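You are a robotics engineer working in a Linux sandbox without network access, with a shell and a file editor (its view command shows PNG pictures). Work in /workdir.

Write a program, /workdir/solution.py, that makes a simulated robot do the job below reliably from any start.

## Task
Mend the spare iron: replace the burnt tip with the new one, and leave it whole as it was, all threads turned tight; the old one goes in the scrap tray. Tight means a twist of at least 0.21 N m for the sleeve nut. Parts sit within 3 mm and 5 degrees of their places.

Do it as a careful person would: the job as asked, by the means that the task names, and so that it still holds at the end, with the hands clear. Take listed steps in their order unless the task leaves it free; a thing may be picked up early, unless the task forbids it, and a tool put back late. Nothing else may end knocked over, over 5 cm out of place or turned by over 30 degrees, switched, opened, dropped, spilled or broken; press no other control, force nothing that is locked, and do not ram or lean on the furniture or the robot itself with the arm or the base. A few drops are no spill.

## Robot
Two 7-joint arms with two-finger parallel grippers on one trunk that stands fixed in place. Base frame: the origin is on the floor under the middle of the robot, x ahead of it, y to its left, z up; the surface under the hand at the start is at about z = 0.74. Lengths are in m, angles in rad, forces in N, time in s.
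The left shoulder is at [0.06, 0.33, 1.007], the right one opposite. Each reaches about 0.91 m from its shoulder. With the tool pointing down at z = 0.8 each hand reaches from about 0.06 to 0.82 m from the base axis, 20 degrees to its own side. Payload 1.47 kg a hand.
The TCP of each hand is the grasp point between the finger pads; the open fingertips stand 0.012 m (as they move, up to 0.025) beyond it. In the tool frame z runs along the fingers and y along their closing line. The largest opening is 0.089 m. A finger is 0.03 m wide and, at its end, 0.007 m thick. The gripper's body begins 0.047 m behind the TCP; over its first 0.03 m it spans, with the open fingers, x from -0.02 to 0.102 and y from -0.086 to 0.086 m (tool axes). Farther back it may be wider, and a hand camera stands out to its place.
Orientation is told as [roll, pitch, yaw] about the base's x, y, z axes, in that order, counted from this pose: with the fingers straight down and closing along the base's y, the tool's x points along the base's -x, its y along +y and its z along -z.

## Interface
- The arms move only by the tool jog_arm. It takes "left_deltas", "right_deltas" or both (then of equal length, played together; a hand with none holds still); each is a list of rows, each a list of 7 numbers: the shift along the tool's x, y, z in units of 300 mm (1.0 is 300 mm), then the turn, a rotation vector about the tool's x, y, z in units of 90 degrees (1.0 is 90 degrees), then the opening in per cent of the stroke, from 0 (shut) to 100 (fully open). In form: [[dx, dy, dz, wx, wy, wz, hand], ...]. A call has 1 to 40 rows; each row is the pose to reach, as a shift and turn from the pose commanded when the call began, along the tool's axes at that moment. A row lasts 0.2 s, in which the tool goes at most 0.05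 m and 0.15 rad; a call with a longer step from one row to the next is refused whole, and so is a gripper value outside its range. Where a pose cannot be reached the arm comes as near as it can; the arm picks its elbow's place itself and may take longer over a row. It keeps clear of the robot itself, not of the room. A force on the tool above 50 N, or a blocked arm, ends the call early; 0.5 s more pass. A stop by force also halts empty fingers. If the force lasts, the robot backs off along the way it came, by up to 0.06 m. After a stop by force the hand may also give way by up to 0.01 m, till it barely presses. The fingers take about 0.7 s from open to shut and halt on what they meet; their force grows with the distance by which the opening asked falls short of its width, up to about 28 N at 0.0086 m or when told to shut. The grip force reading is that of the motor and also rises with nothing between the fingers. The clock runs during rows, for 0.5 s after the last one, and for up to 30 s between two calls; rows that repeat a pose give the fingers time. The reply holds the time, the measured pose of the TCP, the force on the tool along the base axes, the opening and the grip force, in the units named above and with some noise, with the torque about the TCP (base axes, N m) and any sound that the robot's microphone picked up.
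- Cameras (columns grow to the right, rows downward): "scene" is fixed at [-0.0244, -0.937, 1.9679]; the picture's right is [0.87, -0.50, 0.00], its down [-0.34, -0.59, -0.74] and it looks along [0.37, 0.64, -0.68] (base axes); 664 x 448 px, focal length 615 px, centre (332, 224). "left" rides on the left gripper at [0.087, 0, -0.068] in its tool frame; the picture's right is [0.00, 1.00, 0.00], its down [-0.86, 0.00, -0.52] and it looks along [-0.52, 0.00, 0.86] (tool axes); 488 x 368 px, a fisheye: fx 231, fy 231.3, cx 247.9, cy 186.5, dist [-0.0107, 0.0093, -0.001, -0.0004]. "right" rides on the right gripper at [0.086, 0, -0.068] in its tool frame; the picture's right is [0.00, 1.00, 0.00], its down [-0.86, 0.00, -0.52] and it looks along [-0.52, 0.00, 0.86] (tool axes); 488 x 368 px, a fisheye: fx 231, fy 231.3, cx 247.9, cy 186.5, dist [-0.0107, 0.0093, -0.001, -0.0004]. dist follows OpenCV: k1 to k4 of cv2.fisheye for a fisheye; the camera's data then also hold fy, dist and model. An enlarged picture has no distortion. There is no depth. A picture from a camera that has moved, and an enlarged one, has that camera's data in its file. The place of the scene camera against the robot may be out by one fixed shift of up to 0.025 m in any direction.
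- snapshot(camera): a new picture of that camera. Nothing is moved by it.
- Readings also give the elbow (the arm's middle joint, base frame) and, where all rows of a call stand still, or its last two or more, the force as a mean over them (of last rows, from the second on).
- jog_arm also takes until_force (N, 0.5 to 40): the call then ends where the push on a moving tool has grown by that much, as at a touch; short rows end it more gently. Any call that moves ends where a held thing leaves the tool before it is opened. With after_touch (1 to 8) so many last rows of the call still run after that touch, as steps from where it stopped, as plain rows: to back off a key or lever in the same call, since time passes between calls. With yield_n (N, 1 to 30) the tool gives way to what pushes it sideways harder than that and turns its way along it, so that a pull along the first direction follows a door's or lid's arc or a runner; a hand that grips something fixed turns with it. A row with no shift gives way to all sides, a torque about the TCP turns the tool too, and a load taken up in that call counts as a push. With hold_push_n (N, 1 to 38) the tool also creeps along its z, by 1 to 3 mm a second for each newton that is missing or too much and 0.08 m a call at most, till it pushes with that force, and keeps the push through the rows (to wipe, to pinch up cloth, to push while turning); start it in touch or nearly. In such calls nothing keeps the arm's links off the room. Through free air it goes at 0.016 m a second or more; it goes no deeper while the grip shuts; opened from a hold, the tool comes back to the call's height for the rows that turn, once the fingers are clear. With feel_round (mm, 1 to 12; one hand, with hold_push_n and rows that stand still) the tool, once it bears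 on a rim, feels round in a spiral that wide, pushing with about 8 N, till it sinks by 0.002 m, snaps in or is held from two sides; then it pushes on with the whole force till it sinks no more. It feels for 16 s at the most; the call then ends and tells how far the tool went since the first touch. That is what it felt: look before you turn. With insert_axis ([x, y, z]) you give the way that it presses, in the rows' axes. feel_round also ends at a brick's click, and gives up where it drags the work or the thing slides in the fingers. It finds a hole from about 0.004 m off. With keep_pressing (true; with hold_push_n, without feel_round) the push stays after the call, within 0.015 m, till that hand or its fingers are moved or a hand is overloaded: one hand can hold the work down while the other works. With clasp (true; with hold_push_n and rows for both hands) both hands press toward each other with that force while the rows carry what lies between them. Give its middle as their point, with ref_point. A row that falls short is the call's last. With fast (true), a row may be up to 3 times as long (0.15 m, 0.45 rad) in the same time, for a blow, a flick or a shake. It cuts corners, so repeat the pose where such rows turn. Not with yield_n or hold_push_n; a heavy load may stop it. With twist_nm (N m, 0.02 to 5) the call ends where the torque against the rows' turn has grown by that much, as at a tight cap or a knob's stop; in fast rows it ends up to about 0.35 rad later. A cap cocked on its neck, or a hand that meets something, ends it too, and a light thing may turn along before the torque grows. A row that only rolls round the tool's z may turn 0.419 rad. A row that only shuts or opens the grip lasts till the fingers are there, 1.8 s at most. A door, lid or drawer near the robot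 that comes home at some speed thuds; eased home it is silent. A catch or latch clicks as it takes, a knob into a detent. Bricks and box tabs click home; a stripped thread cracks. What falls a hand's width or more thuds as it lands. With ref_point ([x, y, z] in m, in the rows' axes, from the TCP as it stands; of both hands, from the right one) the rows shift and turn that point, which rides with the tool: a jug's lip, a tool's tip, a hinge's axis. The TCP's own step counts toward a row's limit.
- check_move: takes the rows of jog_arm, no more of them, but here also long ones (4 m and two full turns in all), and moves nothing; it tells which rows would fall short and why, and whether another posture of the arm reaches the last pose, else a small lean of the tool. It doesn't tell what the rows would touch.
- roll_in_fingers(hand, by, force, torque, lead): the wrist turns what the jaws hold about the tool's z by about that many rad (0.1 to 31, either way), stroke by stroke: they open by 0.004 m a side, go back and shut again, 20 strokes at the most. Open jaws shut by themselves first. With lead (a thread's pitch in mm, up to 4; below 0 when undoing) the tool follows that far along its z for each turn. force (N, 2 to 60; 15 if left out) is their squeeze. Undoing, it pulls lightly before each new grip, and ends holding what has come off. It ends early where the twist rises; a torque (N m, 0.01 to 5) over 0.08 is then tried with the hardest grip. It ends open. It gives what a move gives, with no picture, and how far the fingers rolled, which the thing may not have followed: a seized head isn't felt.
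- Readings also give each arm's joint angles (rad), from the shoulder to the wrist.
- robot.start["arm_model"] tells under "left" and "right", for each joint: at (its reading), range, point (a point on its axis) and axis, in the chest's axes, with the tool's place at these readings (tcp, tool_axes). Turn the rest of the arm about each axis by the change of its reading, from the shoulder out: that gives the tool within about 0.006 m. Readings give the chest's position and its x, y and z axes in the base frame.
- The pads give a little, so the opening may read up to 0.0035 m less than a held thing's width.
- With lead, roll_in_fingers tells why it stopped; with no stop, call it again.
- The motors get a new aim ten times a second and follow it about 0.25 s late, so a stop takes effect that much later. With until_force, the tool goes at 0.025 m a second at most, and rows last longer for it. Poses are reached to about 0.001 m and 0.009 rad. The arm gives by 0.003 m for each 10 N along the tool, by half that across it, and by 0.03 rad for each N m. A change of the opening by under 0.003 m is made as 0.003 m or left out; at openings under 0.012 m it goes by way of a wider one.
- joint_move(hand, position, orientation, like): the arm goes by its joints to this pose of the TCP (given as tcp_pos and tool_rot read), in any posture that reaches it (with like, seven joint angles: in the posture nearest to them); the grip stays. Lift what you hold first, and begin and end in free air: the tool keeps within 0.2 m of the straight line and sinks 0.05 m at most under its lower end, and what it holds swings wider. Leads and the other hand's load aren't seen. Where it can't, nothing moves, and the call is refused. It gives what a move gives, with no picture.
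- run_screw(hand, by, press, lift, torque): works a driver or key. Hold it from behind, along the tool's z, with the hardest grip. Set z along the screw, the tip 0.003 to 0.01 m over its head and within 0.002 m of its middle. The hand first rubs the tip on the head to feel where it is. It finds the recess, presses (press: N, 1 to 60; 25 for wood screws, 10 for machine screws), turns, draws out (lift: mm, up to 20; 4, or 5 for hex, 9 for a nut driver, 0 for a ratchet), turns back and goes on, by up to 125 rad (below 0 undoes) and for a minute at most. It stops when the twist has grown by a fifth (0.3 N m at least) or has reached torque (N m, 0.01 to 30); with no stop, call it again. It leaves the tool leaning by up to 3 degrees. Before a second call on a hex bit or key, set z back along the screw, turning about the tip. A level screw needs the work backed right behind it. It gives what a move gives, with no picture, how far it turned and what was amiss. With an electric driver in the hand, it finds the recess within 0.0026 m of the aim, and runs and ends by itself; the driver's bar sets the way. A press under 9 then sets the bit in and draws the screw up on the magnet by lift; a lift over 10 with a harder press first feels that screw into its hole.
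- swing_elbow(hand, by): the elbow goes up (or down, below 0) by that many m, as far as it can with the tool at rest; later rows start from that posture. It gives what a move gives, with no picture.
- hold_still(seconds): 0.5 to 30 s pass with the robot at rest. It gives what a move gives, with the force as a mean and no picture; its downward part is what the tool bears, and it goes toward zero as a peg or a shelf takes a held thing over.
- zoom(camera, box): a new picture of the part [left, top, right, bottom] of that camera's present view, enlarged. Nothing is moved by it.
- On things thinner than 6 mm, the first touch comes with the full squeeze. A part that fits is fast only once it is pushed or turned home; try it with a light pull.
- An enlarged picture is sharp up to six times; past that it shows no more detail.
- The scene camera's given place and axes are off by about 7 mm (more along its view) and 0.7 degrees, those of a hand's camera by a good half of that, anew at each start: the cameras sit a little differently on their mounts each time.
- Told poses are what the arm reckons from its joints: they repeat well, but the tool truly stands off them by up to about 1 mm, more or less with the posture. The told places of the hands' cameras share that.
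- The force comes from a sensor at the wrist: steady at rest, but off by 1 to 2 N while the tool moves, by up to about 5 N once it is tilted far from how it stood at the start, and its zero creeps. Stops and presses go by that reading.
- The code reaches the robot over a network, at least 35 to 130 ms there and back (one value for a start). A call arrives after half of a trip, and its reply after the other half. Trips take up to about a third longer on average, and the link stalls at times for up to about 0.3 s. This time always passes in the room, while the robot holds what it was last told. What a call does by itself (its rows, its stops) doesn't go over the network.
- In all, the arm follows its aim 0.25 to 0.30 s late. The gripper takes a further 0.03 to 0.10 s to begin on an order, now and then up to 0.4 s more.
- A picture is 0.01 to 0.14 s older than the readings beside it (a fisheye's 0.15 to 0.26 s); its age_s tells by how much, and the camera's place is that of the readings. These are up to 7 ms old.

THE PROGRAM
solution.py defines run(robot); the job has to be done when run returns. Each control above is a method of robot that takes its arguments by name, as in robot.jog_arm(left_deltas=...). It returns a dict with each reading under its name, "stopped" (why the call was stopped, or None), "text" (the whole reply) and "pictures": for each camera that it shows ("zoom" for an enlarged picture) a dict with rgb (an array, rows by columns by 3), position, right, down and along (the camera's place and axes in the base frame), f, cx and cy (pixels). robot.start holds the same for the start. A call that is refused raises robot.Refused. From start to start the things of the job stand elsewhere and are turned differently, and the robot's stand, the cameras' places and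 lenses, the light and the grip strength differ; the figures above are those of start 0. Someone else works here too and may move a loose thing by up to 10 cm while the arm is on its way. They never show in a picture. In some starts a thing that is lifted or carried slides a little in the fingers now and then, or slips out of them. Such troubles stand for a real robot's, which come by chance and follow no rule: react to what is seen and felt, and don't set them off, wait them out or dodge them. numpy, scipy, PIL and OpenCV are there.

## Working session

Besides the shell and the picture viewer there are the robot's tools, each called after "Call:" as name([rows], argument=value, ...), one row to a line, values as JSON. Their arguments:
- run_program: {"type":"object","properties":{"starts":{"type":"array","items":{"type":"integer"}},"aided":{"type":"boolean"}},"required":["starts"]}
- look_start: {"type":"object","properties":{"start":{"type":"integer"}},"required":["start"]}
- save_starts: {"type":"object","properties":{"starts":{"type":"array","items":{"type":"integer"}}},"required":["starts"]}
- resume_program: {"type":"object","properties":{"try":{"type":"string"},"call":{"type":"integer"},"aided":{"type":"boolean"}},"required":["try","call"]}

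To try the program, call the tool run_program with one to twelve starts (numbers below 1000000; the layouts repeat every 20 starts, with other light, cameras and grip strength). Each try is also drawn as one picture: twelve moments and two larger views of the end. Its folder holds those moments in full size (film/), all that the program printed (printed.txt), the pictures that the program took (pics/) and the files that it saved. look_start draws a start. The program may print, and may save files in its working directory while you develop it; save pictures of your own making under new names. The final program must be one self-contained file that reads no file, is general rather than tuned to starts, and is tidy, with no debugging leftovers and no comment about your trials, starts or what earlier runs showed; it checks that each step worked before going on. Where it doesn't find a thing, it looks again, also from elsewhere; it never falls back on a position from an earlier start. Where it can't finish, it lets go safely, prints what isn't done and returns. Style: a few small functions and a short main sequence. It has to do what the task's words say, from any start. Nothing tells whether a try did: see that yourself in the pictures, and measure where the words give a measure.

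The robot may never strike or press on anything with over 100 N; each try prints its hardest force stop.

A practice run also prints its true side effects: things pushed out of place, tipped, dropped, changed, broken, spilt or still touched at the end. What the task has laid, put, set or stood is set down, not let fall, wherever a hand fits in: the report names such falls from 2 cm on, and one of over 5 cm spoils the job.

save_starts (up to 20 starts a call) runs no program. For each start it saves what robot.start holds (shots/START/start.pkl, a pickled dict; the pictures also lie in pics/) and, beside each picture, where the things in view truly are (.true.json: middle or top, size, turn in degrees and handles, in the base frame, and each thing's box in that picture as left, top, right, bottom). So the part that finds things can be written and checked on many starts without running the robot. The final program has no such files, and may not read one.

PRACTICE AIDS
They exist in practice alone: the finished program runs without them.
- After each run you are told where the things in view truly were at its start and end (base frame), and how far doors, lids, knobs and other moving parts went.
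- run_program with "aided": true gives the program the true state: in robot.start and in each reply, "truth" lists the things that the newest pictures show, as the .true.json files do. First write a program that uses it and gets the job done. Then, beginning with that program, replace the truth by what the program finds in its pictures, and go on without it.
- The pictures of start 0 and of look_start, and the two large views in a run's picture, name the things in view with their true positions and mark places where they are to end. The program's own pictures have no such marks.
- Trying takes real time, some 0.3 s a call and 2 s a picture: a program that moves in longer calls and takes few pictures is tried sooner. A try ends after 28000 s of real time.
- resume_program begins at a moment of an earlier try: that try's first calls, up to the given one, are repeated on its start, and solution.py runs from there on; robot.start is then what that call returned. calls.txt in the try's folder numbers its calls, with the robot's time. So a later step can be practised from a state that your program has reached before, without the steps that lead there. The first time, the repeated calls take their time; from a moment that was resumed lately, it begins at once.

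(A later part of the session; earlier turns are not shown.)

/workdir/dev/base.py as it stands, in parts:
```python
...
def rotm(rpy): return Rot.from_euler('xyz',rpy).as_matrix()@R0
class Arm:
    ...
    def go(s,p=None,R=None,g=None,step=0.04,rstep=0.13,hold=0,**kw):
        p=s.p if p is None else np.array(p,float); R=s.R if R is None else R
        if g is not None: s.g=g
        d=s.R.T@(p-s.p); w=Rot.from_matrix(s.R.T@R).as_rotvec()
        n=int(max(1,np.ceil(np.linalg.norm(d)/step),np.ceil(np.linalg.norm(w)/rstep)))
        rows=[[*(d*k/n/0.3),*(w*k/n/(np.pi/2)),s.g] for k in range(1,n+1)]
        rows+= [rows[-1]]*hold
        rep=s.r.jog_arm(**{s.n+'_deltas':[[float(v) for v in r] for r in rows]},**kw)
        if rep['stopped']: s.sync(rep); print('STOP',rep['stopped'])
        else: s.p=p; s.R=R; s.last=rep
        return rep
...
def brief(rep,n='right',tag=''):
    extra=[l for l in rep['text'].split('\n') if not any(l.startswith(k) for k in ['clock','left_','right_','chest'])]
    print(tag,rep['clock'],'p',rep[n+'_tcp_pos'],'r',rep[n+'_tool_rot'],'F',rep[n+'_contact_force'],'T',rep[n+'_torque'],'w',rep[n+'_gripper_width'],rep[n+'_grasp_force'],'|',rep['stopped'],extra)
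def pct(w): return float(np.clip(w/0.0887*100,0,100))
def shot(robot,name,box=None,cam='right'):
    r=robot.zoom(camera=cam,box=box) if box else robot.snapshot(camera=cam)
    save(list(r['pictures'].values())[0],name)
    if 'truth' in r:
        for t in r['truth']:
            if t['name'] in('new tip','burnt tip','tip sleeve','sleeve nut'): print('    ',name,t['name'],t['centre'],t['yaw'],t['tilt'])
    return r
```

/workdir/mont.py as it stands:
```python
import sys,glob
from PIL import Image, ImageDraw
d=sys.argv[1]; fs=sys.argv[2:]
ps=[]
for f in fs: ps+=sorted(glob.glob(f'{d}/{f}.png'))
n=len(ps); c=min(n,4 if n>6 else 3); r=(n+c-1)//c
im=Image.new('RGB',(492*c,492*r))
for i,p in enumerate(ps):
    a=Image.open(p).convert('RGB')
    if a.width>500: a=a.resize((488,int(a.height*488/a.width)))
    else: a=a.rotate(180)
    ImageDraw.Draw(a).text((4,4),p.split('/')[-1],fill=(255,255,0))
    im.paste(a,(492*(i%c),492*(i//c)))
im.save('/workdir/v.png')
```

Call:
resume_program(try="003_start0", call=16, aided=true)

```text
start 0: the program ran to its end; ended at 268 s after 37 calls; force stops 0; side effects: iron tip burnt is still touched; picture: runs/004_start0/film.png
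truly, at the start (base frame, m): new tip middle [0.552, -0.034, 0.783], turned -87.0 degrees; tip sleeve middle [0.505, 0.04, 0.851], turned -90.0 degrees; sleeve nut middle [0.505, 0.04, 0.829], turned -90.0 degrees; burnt tip middle [0.505, 0.04, 0.861], turned -90.0 degrees; scrap tray top [0.47, 0.178, 0.744], turned -90.0 degrees; scrap tray middle [0.47, 0.178, 0.753], turned -90.0 degrees; power supply switch middle [0.578, -0.23, 0.782], turned to -12.0 degrees (shut -12.0, open 12.0); black plug middle [0.518, -0.259, 0.746], turned -90.0 degrees; tip stand middle [0.592, -0.031, 0.751], turned 3.0 degrees; black test lead middle [0.416, -0.29, 0.743]; power supply middle [0.65, -0.278, 0.792], turned -90.0 degrees; black plug middle [0.524, -0.321, 0.746], turned -90.0 degrees; red plug middle [0.525, -0.382, 0.746], turned -90.0 degrees; red test lead middle [0.417, -0.412, 0.743]; leaflet middle [0.792, 0.052, 0.873], turned -89.0 degrees
truly, at the end (base frame, m): new tip middle [0.552, -0.034, 0.783], turned -87.0 degrees; tip sleeve middle [0.405, -0.03, 0.76], turned -88.0 degrees; sleeve nut middle [0.405, 0.04, 0.747], turned -92.0 degrees; burnt tip middle [0.475, 0.07, 0.923], turned -88.0 degrees; scrap tray top [0.47, 0.178, 0.744], turned -90.0 degrees; scrap tray middle [0.47, 0.178, 0.753], turned -90.0 degrees; tip stand middle [0.592, -0.031, 0.751], turned 3.0 degrees; leaflet middle [0.792, 0.052, 0.873], turned -89.0 degrees; power supply switch middle [0.578, -0.23, 0.782], turned to -12.0 degrees (shut -12.0, open 12.0); black plug middle [0.518, -0.259, 0.746], turned -90.0 degrees; black test lead middle [0.416, -0.29, 0.743]; power supply middle [0.65, -0.278, 0.792], turned -90.0 degrees; black plug middle [0.524, -0.321, 0.746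], turned -90.0 degrees
truly, parts that move: power supply switch turns from -12 (shut) to 12 (open) degrees: -12 at the start, -12 to -12 on the way, -12 at the end
 far along as the tool got"]
     c5 new tip [0.552, -0.034, 0.783] -87.0 0
     c5 tip sleeve [0.405, -0.03, 0.761] -88.0 0
     c5 sleeve nut [0.405, 0.04, 0.747] -92.0 0
     c5 burnt tip [0.505, 0.04, 0.861] -89.0 0
 256.2 p [0.4049, -0.0298, 0.7775] r [-0.002, 0.002, 0.002] F [0.1, -0.5, 0.0] T [0.06, 0.02, -0.01] w 0.0397 0.0 | None ["right joints allow a turn about the tool's z of: [5.585, -1.396]"]
 257.8 p [0.4046, -0.031, 0.9598] r [-0.002, 0.0, 0.002] F [-0.1, -0.4, 0.2] T [0.03, -0.01, 0.0] w 0.0397 0.1 | None ["right joints allow a turn about the tool's z of: [6.283, -0.524]"]
 258.9 p [0.4746, 0.0398, 0.9102] r [-0.005, 0.004, 0.002] F [0.0, -0.1, 0.4] T [0.02, 0.01, -0.01] w 0.0397 0.1 | None ["right joints allow a turn about the tool's z of: [5.585, -1.222]"]
     c6 new tip [0.552, -0.034, 0.783] -87.0 0
     c6 tip sleeve [0.405, -0.03, 0.76] -88.0 0
     c6 sleeve nut [0.405, 0.04, 0.747] -92.0 0
     c6 burnt tip [0.505, 0.04, 0.861] -89.0 0
 260.1 p [0.5047, 0.0397, 0.9303] r [-0.002, 0.002, 0.002] F [-0.2, -0.2, 0.3] T [0.02, -0.04, 0.0] w 0.0397 0.1 | None ["right joints allow a turn about the tool's z of: [5.585, -1.222]"]
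 261.1 p [0.5056, 0.0398, 0.8686] r [-0.002, 0.002, 0.002] F [-0.3, 0.2, 0.3] T [-0.03, -0.05, -0.01] w 0.0348 0.1 | None ["right joints allow a turn about the tool's z of: [5.585, -1.222]"]
 263.3 p [0.5047, 0.0398, 0.8683] r [-0.002, 0.002, 0.002] F [-0.2, -0.2, 0.3] T [0.02, -0.03, 0.0] w 0.0107 28.6 | None ["right joints allow a turn about the tool's z of: [5.585, -1.222]"]
     c7 new tip [0.552, -0.034, 0.783] -87.0 0
     c7 tip sleeve [0.405, -0.03, 0.76] -88.0 0
     c7 sleeve nut [0.405, 0.04, 0.747] -92.0 0
     c7 burnt tip [0.505, 0.04, 0.861] -88.0 0
 266.6 p [0.5045, 0.0396, 0.9307] r [-0.002, 0.002, 0.002] F [-0.4, -0.5, -0.4] T [0.06, -0.06, 0.0] w 0.0107 27.8 | None ["right joints allow a turn about the tool's z of: [5.585, -1.222]"]
     c8 new tip [0.552, -0.034, 0.783] -87.0 0
     c8 tip sleeve [0.405, -0.03, 0.76] -88.0 0
     c8 sleeve nut [0.405, 0.04, 0.747] -92.0 0
     c8 burnt tip [0.505, 0.04, 0.924] -88.0 0
 267.9 p [0.4749, 0.0696, 0.9304] r [-0.004, 0.002, 0.002] F [-0.1, -0.4, -0.3] T [0.05, -0.01, -0.01] w 0.0107 27.5 | None ["right joints allow a turn about the tool's z of: [5.411, -1.222]"]
     c9 new tip [0.552, -0.034, 0.783] -87.0 0
     c9 tip sleeve [0.405, -0.03, 0.76] -88.0 0
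     c9 sleeve nut [0.405, 0.04, 0.747] -92.0 0
     c9 burnt tip [0.475, 0.07, 0.923] -88.0 0
```

```bash
cd /workdir; ls runs
```

```text
002_start0
003_start0
004_start0
```

```bash
cd /workdir; grep -v -e 'new tip' runs/004_start0/printed.txt | sed 's/"right joints allow[^"]*"//' | head -64; python3 mont.py runs/004_start0 c0 c1 c2 c3 c4 c5 c6 c7 c8 c9
```

```text
 213.7 p [0.5044, 0.0402, 0.8562] r [0.01, -0.011, -1.698] F [-0.5, -0.6, 0.1] T [0.08, -0.07, 0.0] w 0.0452 0.1 | None ['fingers rolled: -3.997', 'strokes: 3']
     b0 tip sleeve [0.505, 0.04, 0.851] -89.0 0
     b0 sleeve nut [0.505, 0.04, 0.835] 171.0 0
     b0 burnt tip [0.505, 0.04, 0.861] -90.0 0
 222.4 p [0.5043, 0.0404, 0.8616] r [-0.016, -0.002, 0.747] F [-0.3, -0.5, -0.4] T [0.06, -0.04, 0.0] w 0.0299 28.3 | it has come off its thread and is still held ['fingers rolled: -2.443', 'strokes: 2', 'stopped: it has come off its thread and is still held']
     b1 tip sleeve [0.505, 0.04, 0.851] -89.0 0
     b1 sleeve nut [0.505, 0.04, 0.84] -49.0 1
     b1 burnt tip [0.505, 0.04, 0.861] -90.0 0
 226.4 p [0.5048, 0.0396, 0.9397] r [-0.016, -0.002, 0.747] F [0.0, 0.0, -0.4] T [-0.01, 0.01, 0.01] w 0.0299 27.7 | None []
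 228.2 p [0.5049, 0.0398, 0.9603] r [-0.002, 0.0, 0.0] F [-0.2, -0.3, -0.6] T [0.06, -0.02, -0.01] w 0.0299 28.0 | None []
     c0 tip sleeve [0.505, 0.04, 0.851] -88.0 0
     c0 sleeve nut [0.505, 0.04, 0.939] -92.0 1
     c0 burnt tip [0.505, 0.04, 0.861] -90.0 0
 229.7 p [0.4049, 0.0395, 0.9598] r [-0.002, 0.0, 0.0] F [0.0, -0.3, 0.0] T [0.05, 0.02, 0.0] w 0.0299 27.9 | None []
 231.3 p [0.4048, 0.04, 0.7908] r [-0.002, 0.0, 0.002] F [-0.1, -0.2, -0.5] T [0.03, -0.01, 0.0] w 0.0299 27.8 | None []
STOP stopped in row 13 (right hand): the force on the tool changed by as much as was asked; the commanded pose now lies on the row's line, as far along as the tool got
 234.7 p [0.4049, 0.0395, 0.7692] r [-0.002, 0.0, 0.002] F [0.0, -0.2, 0.3] T [0.05, -0.03, 0.0] w 0.0299 28.1 | stopped in row 13 (right hand): the force on the tool changed by as much as was asked; the commanded pose now lies on the row's line, as far along as the tool got [, "stopped in row 13 (right hand): the force on the tool changed by as much as was asked; the commanded pose now lies on the row's line, as far along as the tool got"]
     c1 tip sleeve [0.505, 0.04, 0.851] -88.0 0
     c1 sleeve nut [0.405, 0.04, 0.748] -92.0 0
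     c1 burnt tip [0.505, 0.04, 0.861] -90.0 0
 236.5 p [0.4049, 0.0395, 0.7692] r [-0.002, 0.0, 0.002] F [0.0, -0.4, 0.3] T [0.04, 0.01, 0.0] w 0.0499 0.1 | None []
 238.1 p [0.4048, 0.0392, 0.9595] r [-0.002, -0.002, 0.002] F [-0.2, -1.0, 0.3] T [0.12, -0.03, -0.01] w 0.0499 0.1 | None []
 239.3 p [0.4747, 0.0405, 0.9097] r [-0.002, 0.002, 0.002] F [0.0, -0.4, 0.0] T [0.05, 0.0, 0.0] w 0.0499 0.1 | None []
     c2 tip sleeve [0.505, 0.04, 0.851] -88.0 0
     c2 sleeve nut [0.405, 0.04, 0.747] -92.0 0
     c2 burnt tip [0.505, 0.04, 0.861] -90.0 0
 240.3 p [0.5044, 0.0393, 0.9294] r [-0.002, 0.002, 0.002] F [-0.2, -0.1, -0.1] T [-0.01, -0.03, -0.01] w 0.0499 0.1 | None []
 241.3 p [0.5053, 0.0397, 0.8686] r [-0.002, 0.0, 0.002] F [-0.1, -0.3, 0.3] T [0.03, -0.02, 0.01] w 0.0351 0.2 | None []
 243.5 p [0.5051, 0.0398, 0.8679] r [-0.002, 0.002, 0.002] F [-0.2, -0.4, 0.1] T [0.06, -0.03, 0.0] w 0.0145 27.8 | None []
     c3 tip sleeve [0.505, 0.04, 0.851] -88.0 0
     c3 sleeve nut [0.405, 0.04, 0.747] -92.0 0
     c3 burnt tip [0.505, 0.04, 0.861] -90.0 0
 247.5 p [0.5052, 0.0397, 0.9498] r [-0.002, 0.002, 0.002] F [-0.1, -0.1, -0.1] T [-0.01, -0.02, -0.01] w 0.0145 27.7 | None []
     c4 tip sleeve [0.505, 0.04, 0.932] -88.0 0
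     c4 sleeve nut [0.405, 0.04, 0.747] -92.0 0
     c4 burnt tip [0.505, 0.04, 0.861] -89.0 0
 249.3 p [0.4058, -0.0303, 0.9596] r [-0.002, 0.002, 0.0] F [0.0, -0.2, 0.1] T [0.02, 0.0, 0.0] w 0.0145 27.8 | None []
 250.8 p [0.4045, -0.0294, 0.8] r [-0.002, 0.002, 0.002] F [-0.2, -0.5, 0.0] T [0.06, -0.03, -0.01] w 0.0145 28.0 | None []
STOP stopped in row 14 (right hand): the force on the tool changed by as much as was asked; the commanded pose now lies on the row's line, as far along as the tool got
 254.1 p [0.4049, -0.0298, 0.7775] r [-0.002, 0.002, 0.002] F [0.3, -0.5, 0.4] T [0.05, 0.04, -0.01] w 0.0145 27.9 | stopped in row 14 (right hand): the force on the tool changed by as much as was asked; the commanded pose now lies on the row's line, as far along as the tool got [, "stopped in row 14 (right hand): the force on the tool changed by as much as was asked; the commanded pose now lies on the row's line, as far along as the tool got"]
     c5 tip sleeve [0.405, -0.03, 0.761] -88.0 0
     c5 sleeve nut [0.405, 0.04, 0.747] -92.0 0
     c5 burnt tip [0.505, 0.04, 0.861] -89.0 0
 256.2 p [0.4049, -0.0298, 0.7775] r [-0.002, 0.002, 0.002] F [0.1, -0.5, 0.0] T [0.06, 0.02, -0.01] w 0.0397 0.0 | None []
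 257.8 p [0.4046, -0.031, 0.9598] r [-0.002, 0.0, 0.002] F [-0.1, -0.4, 0.2] T [0.03, -0.01, 0.0] w 0.0397 0.1 | None []
 258.9 p [0.4746, 0.0398, 0.9102] r [-0.005, 0.004, 0.002] F [0.0, -0.1, 0.4] T [0.02, 0.01, -0.01] w 0.0397 0.1 | None []
     c6 tip sleeve [0.405, -0.03, 0.76] -88.0 0
     c6 sleeve nut [0.405, 0.04, 0.747] -92.0 0
     c6 burnt tip [0.505, 0.04, 0.861] -89.0 0
 260.1 p [0.5047, 0.0397, 0.9303] r [-0.002, 0.002, 0.002] F [-0.2, -0.2, 0.3] T [0.02, -0.04, 0.0] w 0.0397 0.1 | None []
 261.1 p [0.5056, 0.0398, 0.8686] r [-0.002, 0.002, 0.002] F [-0.3, 0.2, 0.3] T [-0.03, -0.05, -0.01] w 0.0348 0.1 | None []
 263.3 p [0.5047, 0.0398, 0.8683] r [-0.002, 0.002, 0.002] F [-0.2, -0.2, 0.3] T [0.02, -0.03, 0.0] w 0.0107 28.6 | None []
     c7 tip sleeve [0.405, -0.03, 0.76] -88.0 0
     c7 sleeve nut [0.405, 0.04, 0.747] -92.0 0
     c7 burnt tip [0.505, 0.04, 0.861] -88.0 0
 266.6 p [0.5045, 0.0396, 0.9307] r [-0.002, 0.002, 0.002] F [-0.4, -0.5, -0.4] T [0.06, -0.06, 0.0] w 0.0107 27.8 | None []
     c8 tip sleeve [0.405, -0.03, 0.76] -88.0 0
     c8 sleeve nut [0.405, 0.04, 0.747] -92.0 0
     c8 burnt tip [0.505, 0.04, 0.924] -88.0 0
 267.9 p [0.4749, 0.0696, 0.9304] r [-0.004, 0.002, 0.002] F [-0.1, -0.4, -0.3] T [0.05, -0.01, -0.01] w 0.0107 27.5 | None []
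     c9 tip sleeve [0.405, -0.03, 0.76] -88.0 0
     c9 sleeve nut [0.405, 0.04, 0.747] -92.0 0
     c9 burnt tip [0.475, 0.07, 0.923] -88.0 0
```

View /workdir/v.png

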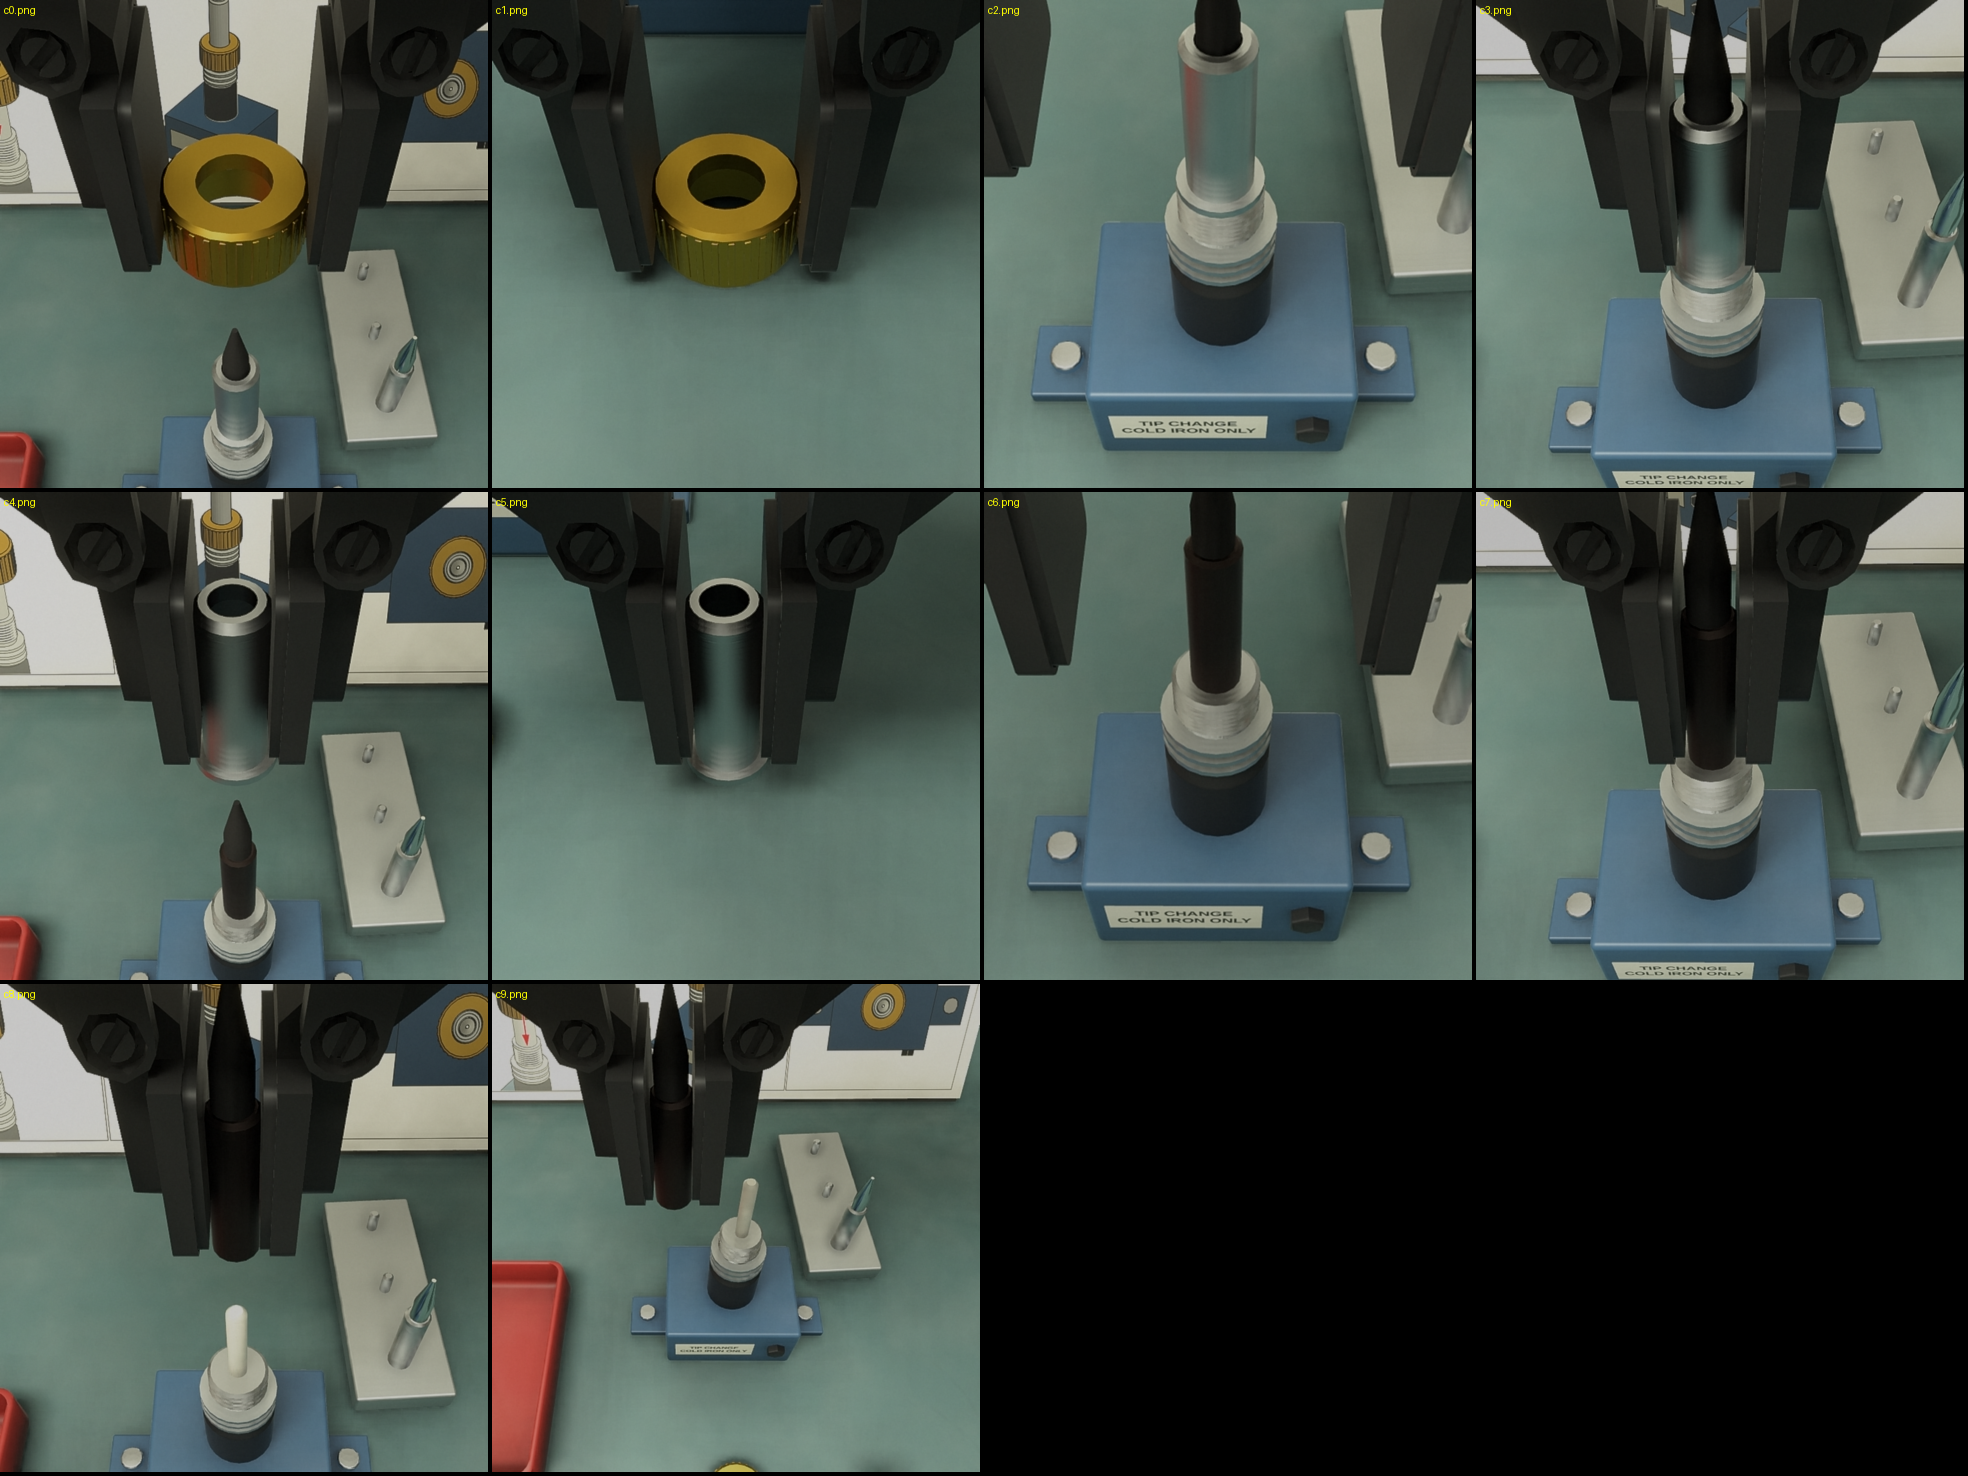

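```bash
cd /workdir; tail -3 runs/004_start0/calls.txt; sed -i "s/\['clock','left_','right_','chest'\]/['clock','left_','right_','chest','right j','left j','stopped']/; s/; print('STOP',rep\['stopped'\])//; s/'|',rep\['stopped'\]/'|',(rep['stopped'] or '')[:70]/" dev/base.py; cat dev/base.py > solution.py; cat >> solution.py <<'E'
def run(robot):
    a=Arm(robot,'right'); a.g=0
    X,Y=0.505,0.04
    R=rotm([0,0,0])
    brief(a.go([X,Y,0.91],R))
    for dx,dy in [(0.001,0),(0.002,0),(0,0.002),(0.003,0)]:
        brief(a.go([X+dx,Y+dy,0.903],R))
        brief(a.go([X+dx,Y+dy,0.885],R,until_force=6,step=0.003,hold=2),tag=f'try {dx} {dy}')
        brief(a.go([X+dx,Y+dy,0.903],R))
    shot(robot,'d0',[168,140,328,300])
    brief(a.go([X,Y,0.903],R))
    brief(a.go([X,Y,0.86],R,until_force=6,step=0.004,hold=2),tag='home')
    shot(robot,'d1',[168,140,328,300])
    a.go(g=pct(0.035),hold=2)
    a.go([X,Y,0.94],R)
    a.go([X-0.1,Y-0.07,0.94],R)
    a.go([X-0.1,Y-0.07,0.7775],R,hold=1)
    brief(a.go(g=0,hold=2))
    a.go([X-0.1,Y-0.07,0.95],R)
    a.go([X,Y,0.95],R)
    for dx,dy in [(0.002,0),(0,0.002)]:
        brief(a.go([X+dx,Y+dy,0.935],R))
        brief(a.go([X+dx,Y+dy,0.885],R,until_force=6,step=0.004,hold=2),tag=f'sleeve try {dx} {dy}')
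        brief(a.go([X+dx,Y+dy,0.935],R))
    brief(a.go([X,Y,0.93],R))
    brief(a.go([X,Y,0.86],R,until_force=6,step=0.004,hold=2),tag='home')
    shot(robot,'d2',[168,140,328,300])
    a.go(g=pct(0.05),hold=2)
    a.go([X,Y,0.94],R)
    a.go([X-0.1,Y,0.94],R)
    a.go([X-0.1,Y,0.769],R,hold=1)
    brief(a.go(g=0,hold=2))
    a.go([X-0.1,Y,0.95],R)
    a.go([X,Y,0.95],R)
    for dx,dy in [(0.001,0),(0.002,0),(0,0.002)]:
        brief(a.go([X+dx,Y+dy,0.905],R))
        brief(a.go([X+dx,Y+dy,0.875],R,until_force=6,step=0.004,hold=2),tag=f'nut try {dx} {dy}')
        brief(a.go([X+dx,Y+dy,0.905],R))
    brief(a.go([X,Y,0.905],R))
    brief(a.go([X,Y,0.845],R,until_force=5,step=0.004,hold=2),tag='home')
    shot(robot,'d3',[168,140,328,300])
E
```

```text
51 266.7 s zoom
52 267.9 s jog_arm
53 267.9 s zoom
```

Call:
resume_program(try="004_start0", call=53, aided=true)

```text
start 0: the program ran to its end; ended at 337 s after 52 calls; force stops 0; side effects: iron nut is still touched; iron tip burnt was dropped, not set down; picture: runs/005_start0/film.png
truly, at the start (base frame, m): new tip middle [0.552, -0.034, 0.783], turned -87.0 degrees; tip sleeve middle [0.505, 0.04, 0.851], turned -90.0 degrees; sleeve nut middle [0.505, 0.04, 0.829], turned -90.0 degrees; burnt tip middle [0.505, 0.04, 0.861], turned -90.0 degrees; scrap tray top [0.47, 0.178, 0.744], turned -90.0 degrees; scrap tray middle [0.47, 0.178, 0.753], turned -90.0 degrees; power supply switch middle [0.578, -0.23, 0.782], turned to -12.0 degrees (shut -12.0, open 12.0); black plug middle [0.518, -0.259, 0.746], turned -90.0 degrees; tip stand middle [0.592, -0.031, 0.751], turned 3.0 degrees; black test lead middle [0.416, -0.29, 0.743]; power supply middle [0.65, -0.278, 0.792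], turned -90.0 degrees; black plug middle [0.524, -0.321, 0.746], turned -90.0 degrees; red plug middle [0.525, -0.382, 0.746], turned -90.0 degrees; red test lead middle [0.417, -0.412, 0.743]; leaflet middle [0.792, 0.052, 0.873], turned -89.0 degrees
truly, at the end (base frame, m): new tip middle [0.552, -0.034, 0.783], turned -87.0 degrees; tip sleeve middle [0.505, 0.04, 0.851], turned -90.0 degrees; sleeve nut middle [0.505, 0.04, 0.835], turned -92.0 degrees; burnt tip middle [0.568, 0.061, 0.746], turned 80.0 degrees; scrap tray top [0.47, 0.178, 0.744], turned -90.0 degrees; tip stand middle [0.592, -0.031, 0.751], turned 3.0 degrees; scrap tray middle [0.47, 0.178, 0.753], turned -90.0 degrees; leaflet middle [0.792, 0.052, 0.873], turned -89.0 degrees; power supply switch middle [0.578, -0.23, 0.782], turned to -12.0 degrees (shut -12.0, open 12.0); black plug middle [0.518, -0.259, 0.746], turned -90.0 degrees; power supply middle [0.65, -0.278, 0.792], turned -90.0 degrees; black test lead middle [0.416, -0.29, 0.743]; black plug middle [0.524, -0.321, 0.746], turned -90.0 degrees; red plug middle [0.525, -0.382, 0.746], turned -90.0 degrees
truly, parts that move: power supply switch turns from -12 (shut) to 12 (open) degrees: -12 at the start, -12 to -12 on the way, -12 at the end
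2, -0.2] T [0.02, -0.01, 0.0] w 0.0145 28.4 |  []
sleeve try 0 0.002 303.0 p [0.5042, 0.0414, 0.8846] r [0.002, 0.0, 0.002] F [-0.1, -0.5, -0.2] T [0.06, 0.0, 0.0] w 0.0145 28.0 |  []
 304.0 p [0.5038, 0.0412, 0.935] r [0.002, 0.0, 0.004] F [-0.2, -0.5, -0.6] T [0.06, -0.02, -0.01] w 0.0145 27.9 |  []
 304.8 p [0.5045, 0.0397, 0.9298] r [0.002, 0.0, 0.002] F [0.1, -0.4, 0.0] T [0.04, 0.02, -0.01] w 0.0145 28.3 |  []
home 309.2 p [0.5048, 0.0397, 0.8667] r [0.002, 0.0, 0.004] F [-0.2, -0.7, 0.6] T [0.07, -0.01, 0.0] w 0.0145 27.7 | stopped in row 19 (right hand): the force on the tool changed by as mu []
     d2 new tip [0.552, -0.034, 0.783] -87.0 0
     d2 tip sleeve [0.505, 0.04, 0.851] -88.0 0
     d2 sleeve nut [0.405, 0.04, 0.747] -92.0 0
     d2 burnt tip [0.568, 0.061, 0.746] 80.0 90
 316.9 p [0.4053, 0.0396, 0.7682] r [0.0, -0.002, 0.0] F [0.2, -0.1, 0.0] T [-0.03, 0.03, 0.01] w 0.0299 28.2 |  []
 320.7 p [0.5055, 0.0399, 0.9052] r [0.0, -0.004, 0.0] F [-0.4, -0.5, -0.5] T [0.07, -0.06, 0.0] w 0.0299 27.9 |  []
nut try 0.001 0 323.3 p [0.5056, 0.0396, 0.8752] r [0.0, -0.002, 0.0] F [-0.2, -0.2, -0.2] T [0.03, -0.01, 0.0] w 0.0299 27.9 |  []
 324.1 p [0.5055, 0.0395, 0.9042] r [0.0, -0.002, 0.0] F [-0.3, -0.9, -0.7] T [0.1, -0.04, 0.0] w 0.0299 28.0 |  []
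 324.9 p [0.5071, 0.0406, 0.9048] r [0.0, -0.002, 0.0] F [-0.2, -0.3, -0.4] T [0.02, -0.03, 0.0] w 0.0299 28.4 |  []
nut try 0.002 0 327.5 p [0.5069, 0.04, 0.8752] r [0.0, -0.002, 0.0] F [0.0, -0.2, -0.2] T [0.02, 0.02, 0.0] w 0.0299 27.6 |  []
 328.3 p [0.507, 0.0398, 0.9048] r [0.0, -0.002, 0.0] F [-0.2, -0.4, -0.5] T [0.03, -0.03, 0.0] w 0.0299 27.7 |  []
 329.1 p [0.5048, 0.0417, 0.9052] r [0.0, -0.002, 0.0] F [-0.1, -0.7, -0.7] T [0.1, -0.01, 0.0] w 0.0299 27.9 |  []
nut try 0 0.002 331.7 p [0.5053, 0.0421, 0.8745] r [0.0, -0.002, 0.0] F [-0.2, -0.3, -0.5] T [0.04, -0.03, 0.0] w 0.0299 27.7 |  []
 332.6 p [0.5051, 0.0418, 0.9052] r [0.0, -0.002, 0.0] F [0.0, -0.5, -0.6] T [0.05, 0.01, 0.0] w 0.0299 28.3 |  []
 333.4 p [0.5051, 0.0401, 0.9049] r [0.0, -0.002, 0.0] F [0.2, -0.3, -0.6] T [0.02, 0.04, 0.0] w 0.0299 27.5 |  []
home 336.9 p [0.5048, 0.0399, 0.8555] r [0.0, -0.002, 0.0] F [0.0, -0.7, 0.1] T [0.02, 0.0, 0.0] w 0.0299 27.9 | stopped in row 15 (right hand): the force on the tool changed by as mu []
     d3 new tip [0.552, -0.034, 0.783] -87.0 0
     d3 tip sleeve [0.505, 0.04, 0.851] -90.0 0
     d3 sleeve nut [0.505, 0.04, 0.835] -92.0 0
     d3 burnt tip [0.568, 0.061, 0.746] 80.0 90
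```

```bash
cd /workdir; grep -v -e 'new tip' runs/005_start0/printed.txt; tail -2 runs/005_start0/calls.txt
```

```text
 268.9 p [0.5049, 0.0396, 0.9099] r [0.003, -0.002, 0.002] F [-0.5, -0.1, 0.1] T [0.01, -0.07, -0.01] w 0.0107 28.1 |  []
 269.7 p [0.5066, 0.0402, 0.9031] r [0.003, -0.002, 0.0] F [-0.2, -0.9, -0.3] T [0.12, -0.01, 0.01] w 0.0107 27.9 |  []
try 0.001 0 271.1 p [0.5054, 0.0404, 0.9005] r [0.001, -0.002, 0.0] F [-0.8, -1.0, 0.3] T [0.07, -0.01, 0.0] w 0.0107 27.7 | stopped in row 4 (right hand): the force on the tool changed by as muc []
 271.9 p [0.507, 0.0394, 0.9032] r [0.003, -0.002, 0.0] F [-0.4, -0.6, -0.2] T [0.08, -0.06, -0.01] w 0.0107 27.6 |  []
 272.7 p [0.5078, 0.0387, 0.9029] r [0.003, -0.002, 0.0] F [-0.5, -0.5, -0.3] T [0.06, -0.08, -0.02] w 0.0107 27.9 |  []
try 0.002 0 274.0 p [0.5083, 0.0398, 0.902] r [0.001, -0.002, 0.0] F [-0.3, -0.7, 0.0] T [0.07, -0.02, -0.01] w 0.0107 27.5 | stopped in row 4 (right hand): the force on the tool changed by as muc []
 274.8 p [0.5067, 0.0396, 0.9031] r [0.001, -0.002, 0.0] F [-0.1, -0.6, -0.4] T [0.08, 0.0, -0.01] w 0.0107 27.7 |  []
 275.6 p [0.5047, 0.0423, 0.9028] r [0.001, -0.002, 0.0] F [-0.3, -0.4, -0.3] T [0.05, -0.03, 0.0] w 0.0107 27.6 |  []
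try 0 0.002 276.9 p [0.5047, 0.0418, 0.9015] r [0.001, -0.002, 0.0] F [-0.6, -1.0, 0.1] T [0.02, -0.04, 0.01] w 0.0107 28.1 | stopped in row 4 (right hand): the force on the tool changed by as muc []
 277.7 p [0.5055, 0.0417, 0.9041] r [0.0, 0.009, 0.001] F [-0.1, -0.3, -0.2] T [0.04, -0.02, -0.01] w 0.0107 28.3 |  []
 278.5 p [0.5073, 0.0398, 0.9038] r [0.0, 0.009, 0.001] F [-0.3, -0.6, -0.2] T [0.08, -0.02, -0.01] w 0.0107 27.9 |  []
try 0.003 0 279.8 p [0.5063, 0.0401, 0.9006] r [0.0, 0.012, 0.002] F [-2.2, -0.9, 0.9] T [0.12, 0.04, 0.0] w 0.0107 27.6 | stopped in row 4 (right hand): the force on the tool changed by as muc []
 280.6 p [0.5096, 0.0396, 0.9028] r [-0.002, -0.007, -0.009] F [-0.3, -0.3, -0.2] T [0.04, -0.02, -0.01] w 0.0107 28.3 |  []
     d0 tip sleeve [0.405, -0.03, 0.76] -88.0 0
     d0 sleeve nut [0.405, 0.04, 0.747] -92.0 0
     d0 burnt tip [0.51, 0.04, 0.896] -88.0 1
 281.6 p [0.5068, 0.0399, 0.9027] r [-0.002, -0.007, -0.007] F [0.5, -0.4, -0.5] T [0.04, 0.1, 0.0] w 0.0107 28.3 |  []
home 282.8 p [0.5073, 0.0402, 0.902] r [-0.002, -0.007, -0.007] F [0.0, -0.5, 0.5] T [0.02, 0.04, 0.0] w 0.0107 27.5 | stopped in row 3 (right hand): the force on the tool changed by as muc []
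     d1 tip sleeve [0.405, -0.03, 0.76] -88.0 0
     d1 sleeve nut [0.405, 0.04, 0.747] -92.0 0
     d1 burnt tip [0.507, 0.04, 0.895] -88.0 0
 289.9 p [0.4042, -0.0306, 0.7768] r [0.002, 0.0, 0.001] F [-0.2, -0.2, -0.2] T [0.01, -0.03, 0.0] w 0.0145 27.4 |  []
 294.0 p [0.5064, 0.0399, 0.9349] r [0.002, 0.0, 0.003] F [-0.4, -0.4, -0.3] T [0.05, -0.04, 0.0] w 0.0145 28.1 |  []
sleeve try 0.002 0 297.6 p [0.5065, 0.0397, 0.8848] r [0.002, 0.0, 0.001] F [-0.3, -0.3, -0.5] T [0.05, -0.04, 0.0] w 0.0145 27.7 |  []
 298.6 p [0.5058, 0.0394, 0.9343] r [0.0, 0.002, 0.004] F [0.2, -0.9, -0.9] T [0.1, 0.04, 0.0] w 0.0145 28.4 |  []
 299.4 p [0.5043, 0.0417, 0.9351] r [0.002, 0.0, 0.002] F [-0.1, -0.2, -0.2] T [0.02, -0.01, 0.0] w 0.0145 28.4 |  []
sleeve try 0 0.002 303.0 p [0.5042, 0.0414, 0.8846] r [0.002, 0.0, 0.002] F [-0.1, -0.5, -0.2] T [0.06, 0.0, 0.0] w 0.0145 28.0 |  []
 304.0 p [0.5038, 0.0412, 0.935] r [0.002, 0.0, 0.004] F [-0.2, -0.5, -0.6] T [0.06, -0.02, -0.01] w 0.0145 27.9 |  []
 304.8 p [0.5045, 0.0397, 0.9298] r [0.002, 0.0, 0.002] F [0.1, -0.4, 0.0] T [0.04, 0.02, -0.01] w 0.0145 28.3 |  []
home 309.2 p [0.5048, 0.0397, 0.8667] r [0.002, 0.0, 0.004] F [-0.2, -0.7, 0.6] T [0.07, -0.01, 0.0] w 0.0145 27.7 | stopped in row 19 (right hand): the force on the tool changed by as mu []
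     d2 tip sleeve [0.505, 0.04, 0.851] -88.0 0
     d2 sleeve nut [0.405, 0.04, 0.747] -92.0 0
     d2 burnt tip [0.568, 0.061, 0.746] 80.0 90
 316.9 p [0.4053, 0.0396, 0.7682] r [0.0, -0.002, 0.0] F [0.2, -0.1, 0.0] T [-0.03, 0.03, 0.01] w 0.0299 28.2 |  []
 320.7 p [0.5055, 0.0399, 0.9052] r [0.0, -0.004, 0.0] F [-0.4, -0.5, -0.5] T [0.07, -0.06, 0.0] w 0.0299 27.9 |  []
nut try 0.001 0 323.3 p [0.5056, 0.0396, 0.8752] r [0.0, -0.002, 0.0] F [-0.2, -0.2, -0.2] T [0.03, -0.01, 0.0] w 0.0299 27.9 |  []
 324.1 p [0.5055, 0.0395, 0.9042] r [0.0, -0.002, 0.0] F [-0.3, -0.9, -0.7] T [0.1, -0.04, 0.0] w 0.0299 28.0 |  []
 324.9 p [0.5071, 0.0406, 0.9048] r [0.0, -0.002, 0.0] F [-0.2, -0.3, -0.4] T [0.02, -0.03, 0.0] w 0.0299 28.4 |  []
nut try 0.002 0 327.5 p [0.5069, 0.04, 0.8752] r [0.0, -0.002, 0.0] F [0.0, -0.2, -0.2] T [0.02, 0.02, 0.0] w 0.0299 27.6 |  []
 328.3 p [0.507, 0.0398, 0.9048] r [0.0, -0.002, 0.0] F [-0.2, -0.4, -0.5] T [0.03, -0.03, 0.0] w 0.0299 27.7 |  []
 329.1 p [0.5048, 0.0417, 0.9052] r [0.0, -0.002, 0.0] F [-0.1, -0.7, -0.7] T [0.1, -0.01, 0.0] w 0.0299 27.9 |  []
nut try 0 0.002 331.7 p [0.5053, 0.0421, 0.8745] r [0.0, -0.002, 0.0] F [-0.2, -0.3, -0.5] T [0.04, -0.03, 0.0] w 0.0299 27.7 |  []
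 332.6 p [0.5051, 0.0418, 0.9052] r [0.0, -0.002, 0.0] F [0.0, -0.5, -0.6] T [0.05, 0.01, 0.0] w 0.0299 28.3 |  []
 333.4 p [0.5051, 0.0401, 0.9049] r [0.0, -0.002, 0.0] F [0.2, -0.3, -0.6] T [0.02, 0.04, 0.0] w 0.0299 27.5 |  []
home 336.9 p [0.5048, 0.0399, 0.8555] r [0.0, -0.002, 0.0] F [0.0, -0.7, 0.1] T [0.02, 0.0, 0.0] w 0.0299 27.9 | stopped in row 15 (right hand): the force on the tool changed by as mu []
     d3 tip sleeve [0.505, 0.04, 0.851] -90.0 0
     d3 sleeve nut [0.505, 0.04, 0.835] -92.0 0
     d3 burnt tip [0.568, 0.061, 0.746] 80.0 90
104 336.9 s jog_arm
105 337.0 s zoom
```

```bash
cd /workdir; cat > dev/base.py <<'E'
import numpy as np, cv2, pickle
from scipy.spatial.transform import Rotation as Rot
from PIL import Image
R0=np.diag([-1.,1.,-1.])
def rotm(rpy): return Rot.from_euler('xyz',rpy).as_matrix()@R0
class Arm:
    def __init__(s,robot,name):
        s.r=robot; s.n=name; s.g=100; s.sync(robot.start)
    def sync(s,rep):
        s.last=rep
        s.p=np.array(rep[s.n+'_tcp_pos']); s.R=rotm(rep[s.n+'_tool_rot'])
        return rep
    def rows(s,rows,**kw):
        return s.sync(s.r.jog_arm(**{s.n+'_deltas':[[float(v) for v in r] for r in rows]},**kw))
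    def go(s,p=None,R=None,g=None,step=0.04,rstep=0.13,hold=0,**kw):
        p=s.p if p is None else np.array(p,float); R=s.R if R is None else R
        if g is not None: s.g=g
        d=s.R.T@(p-s.p); w=Rot.from_matrix(s.R.T@R).as_rotvec()
        n=int(max(1,np.ceil(np.linalg.norm(d)/step),np.ceil(np.linalg.norm(w)/rstep)))
        rows=[[*(d*k/n/0.3),*(w*k/n/(np.pi/2)),s.g] for k in range(1,n+1)]
        rows+= [rows[-1]]*hold
        return s.rows(rows,**kw)
    def fine(s,p,R):
        for i in range(4):
            rep=s.go(p,R,hold=1)
            e=s.p-p; w=Rot.from_matrix(s.R.T@R).magnitude()
            print('   fine',i,np.round(e*1000,2),round(w,4))
            if np.linalg.norm(e)<0.00025 and w<0.004: break
        return rep
def save(pic,name):
    Image.fromarray(pic['rgb']).save(name+'.png'); pickle.dump(pic,open(name+'.pkl','wb'))
def truth(rep,name):
    for t in rep['truth']:
        if t['name']==name and 'centre' in t: return t
def brief(rep,n='right',tag=''):
    extra=[l for l in rep['text'].split('\n') if not any(l.startswith(k) for k in ['clock','left_','right_','chest','right j','left j','stopped'])]
    print(tag,rep['clock'],'p',rep[n+'_tcp_pos'],'r',rep[n+'_tool_rot'],'F',rep.get(n+'_mean force',rep[n+'_contact_force']),'T',rep[n+'_torque'],'w',rep[n+'_gripper_width'],rep[n+'_grasp_force'],'|',(rep['stopped'] or '')[:170],extra)
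def pct(w): return float(np.clip(w/0.0887*100,0,100))
def shot(robot,name,box=None,cam='right',show=('new tip','burnt tip','tip sleeve','sleeve nut')):
    r=robot.zoom(camera=cam,box=box) if box else robot.snapshot(camera=cam)
    save(list(r['pictures'].values())[0],name)
    if 'truth' in r:
        for t in r['truth']:
            if t['name'] in show: print('    ',name,t['name'],t['centre'],t['yaw'],t['tilt'])
    return r
E
cat dev/base.py > solution.py; cat >> solution.py <<'E'
def run(robot):
    r=robot.hold_still(seconds=0.5); robot.start.update(r)
    a=Arm(robot,'right'); a.g=0
    X,Y=0.505,0.04
    R=rotm([0,0,0])
    brief(a.go([X,Y,0.91],R))
    for dx,dy in [(0,0),(-0.0007,0),(0.001,0),(0,0.002),(-0.002,-0.002)]:
        a.fine([X+dx,Y+dy,0.905],R)
        r=a.go([X+dx,Y+dy,0.892],R,until_force=3,step=0.003); brief(r,tag=f'try {dx} {dy}')
        if r['stopped']:
            brief(a.rows([[0,0,0,0,0,0,0]]*3,hold_push_n=6,feel_round=4),tag='feel')
        shot(robot,f'd{dx}_{dy}',[168,140,328,300],show=['burnt tip'])
        brief(a.go([a.p[0],a.p[1],0.905],step=0.01))
    for dx,dy in [(0.001,0),(0,0.002)]:
        a.fine([X+dx,Y+dy,0.905],R)
        r=a.go([X+dx,Y+dy,0.892],R,until_force=10,step=0.001,yield_n=1); brief(r,tag=f'yield {dx} {dy}')
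        brief(a.go([a.p[0],a.p[1],0.905],step=0.01))
E
```

```text
(no output)
```

Call:
resume_program(try="004_start0", call=53, aided=true)

```text
start 0: the program ran to its end; ended at 355 s after 51 calls; force stops 0; side effects: iron tip burnt is still touched; picture: runs/006_start0/film.png
truly, at the start (base frame, m): new tip middle [0.552, -0.034, 0.783], turned -87.0 degrees; tip sleeve middle [0.505, 0.04, 0.851], turned -90.0 degrees; sleeve nut middle [0.505, 0.04, 0.829], turned -90.0 degrees; burnt tip middle [0.505, 0.04, 0.861], turned -90.0 degrees; scrap tray top [0.47, 0.178, 0.744], turned -90.0 degrees; scrap tray middle [0.47, 0.178, 0.753], turned -90.0 degrees; power supply switch middle [0.578, -0.23, 0.782], turned to -12.0 degrees (shut -12.0, open 12.0); black plug middle [0.518, -0.259, 0.746], turned -90.0 degrees; tip stand middle [0.592, -0.031, 0.751], turned 3.0 degrees; black test lead middle [0.416, -0.29, 0.743]; power supply middle [0.65, -0.278, 0.792], turned -90.0 degrees; black plug middle [0.524, -0.321, 0.746], turned -90.0 degrees; red plug middle [0.525, -0.382, 0.746], turned -90.0 degrees; red test lead middle [0.417, -0.412, 0.743]; leaflet middle [0.792, 0.052, 0.873], turned -89.0 degrees
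truly, at the end (base frame, m): new tip middle [0.552, -0.034, 0.783], turned -87.0 degrees; tip sleeve middle [0.405, -0.03, 0.76], turned -88.0 degrees; sleeve nut middle [0.405, 0.04, 0.747], turned -92.0 degrees; burnt tip middle [0.505, 0.042, 0.899], turned -87.0 degrees; scrap tray top [0.47, 0.178, 0.744], turned -90.0 degrees; tip stand middle [0.592, -0.031, 0.751], turned 3.0 degrees; scrap tray middle [0.47, 0.178, 0.753], turned -90.0 degrees; leaflet middle [0.792, 0.052, 0.873], turned -89.0 degrees; power supply switch middle [0.578, -0.23, 0.782], turned to -12.0 degrees (shut -12.0, open 12.0); black plug middle [0.518, -0.259, 0.746], turned -90.0 degrees; power supply middle [0.65, -0.278, 0.792], turned -90.0 degrees; black test lead middle [0.416, -0.29, 0.743]; black plug middle [0.524, -0.321, 0.746], turned -90.0 degrees
truly, parts that move: power supply switch turns from -12 (shut) to 12 (open) degrees: -12 at the start, -12 to -12 on the way, -12 at the end
pped in row 4 (right hand): the force on the tool changed by as much as was asked; the commanded pose now lies on the row's line, as far along as the tool got []
feel 319.9 p [0.5045, 0.04, 0.8679] r [-0.002, -0.002, 0.0] F [-0.44, -1.49, 1.98] T [0.02, 0.02, 0.01] w 0.0107 27.6 | stopped in row 3 (right hand): it sank and bears again, or is held from two sides; the commanded pose is now the measured one ['the right tool went since the first touch: [-0.0007, -0.0012, -0.0328]']
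     d0_0.002 burnt tip [0.505, 0.04, 0.861] -88.0 0
 321.6 p [0.5043, 0.0398, 0.9046] r [0.0, -0.002, 0.0] F [0.2, -0.4, -0.4] T [0.04, 0.03, 0.0] w 0.0107 28.1 |  []
   fine 0 [0.4 0.2 0.8] 0.004
   fine 1 [ 0.3  0.1 -0.7] 0.002
   fine 2 [-0.2 -0.5  0.5] 0.0042
   fine 3 [-0.5  0.5 -0.7] 0.0045
try -0.002 -0.002 326.8 p [0.5027, 0.0385, 0.902] r [0.0, -0.004, -0.002] F [0.2, -0.5, 0.2] T [0.11, -0.07, 0.0] w 0.0107 28.2 | stopped in row 3 (right hand): the force on the tool changed by as much as was asked; the commanded pose now lies on the row's line, as far along as the tool got []
feel 338.0 p [0.5047, 0.0402, 0.8678] r [-0.009, 0.0, -0.002] F [2.26, 1.25, 3.04] T [0.05, -0.02, -0.01] w 0.0107 28.0 | stopped in row 3 (right hand): it sank and bears again, or is held from two sides; the commanded pose is now the measured one ['the right tool went since the first touch: [0.0004, 0.0007, 0.0]']
     d-0.002_-0.002 burnt tip [0.505, 0.04, 0.861] -88.0 0
 339.6 p [0.5047, 0.0403, 0.9049] r [-0.009, 0.0, -0.002] F [-0.1, -0.4, -0.7] T [0.04, -0.01, -0.02] w 0.0107 27.6 |  []
   fine 0 [ 0.7 -0.1 -0.2] 0.0054
   fine 1 [0.1 0.4 0.1] 0.0037
   fine 2 [0.1 0.5 0. ] 0.0037
   fine 3 [-0.5 -0.7 -0.5] 0.0082
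yield 0.001 0 346.7 p [0.5052, 0.04, 0.8931] r [-0.009, 0.004, -0.002] F [-1.0, -0.3, 0.0] T [0.09, 0.04, -0.01] w 0.0107 27.6 |  []
 347.7 p [0.5059, 0.0404, 0.905] r [-0.009, 0.004, -0.002] F [0.0, -0.4, -0.6] T [0.05, 0.01, 0.0] w 0.0107 28.0 |  []
   fine 0 [-0.6  0.  -0.6] 0.0028
   fine 1 [ 0.1 -0.7  0. ] 0.0076
   fine 2 [0.2 0.8 0. ] 0.0028
   fine 3 [-0.5 -0.1 -0.2] 0.002
yield 0 0.002 354.6 p [0.5053, 0.0419, 0.9012] r [-0.008, 0.002, 0.007] F [-0.7, -1.2, 0.4] T [-0.03, 0.0, 0.0] w 0.0107 28.3 | stopped in row 12 (right hand): the force on the tool changed by as much as was asked; the commanded pose now lies on the row's line, as far along as the tool got []
 355.4 p [0.5051, 0.0422, 0.9052] r [-0.007, 0.0, 0.009] F [0.2, -0.4, -0.6] T [0.03, 0.03, 0.0] w 0.0107 26.9 |  []
```

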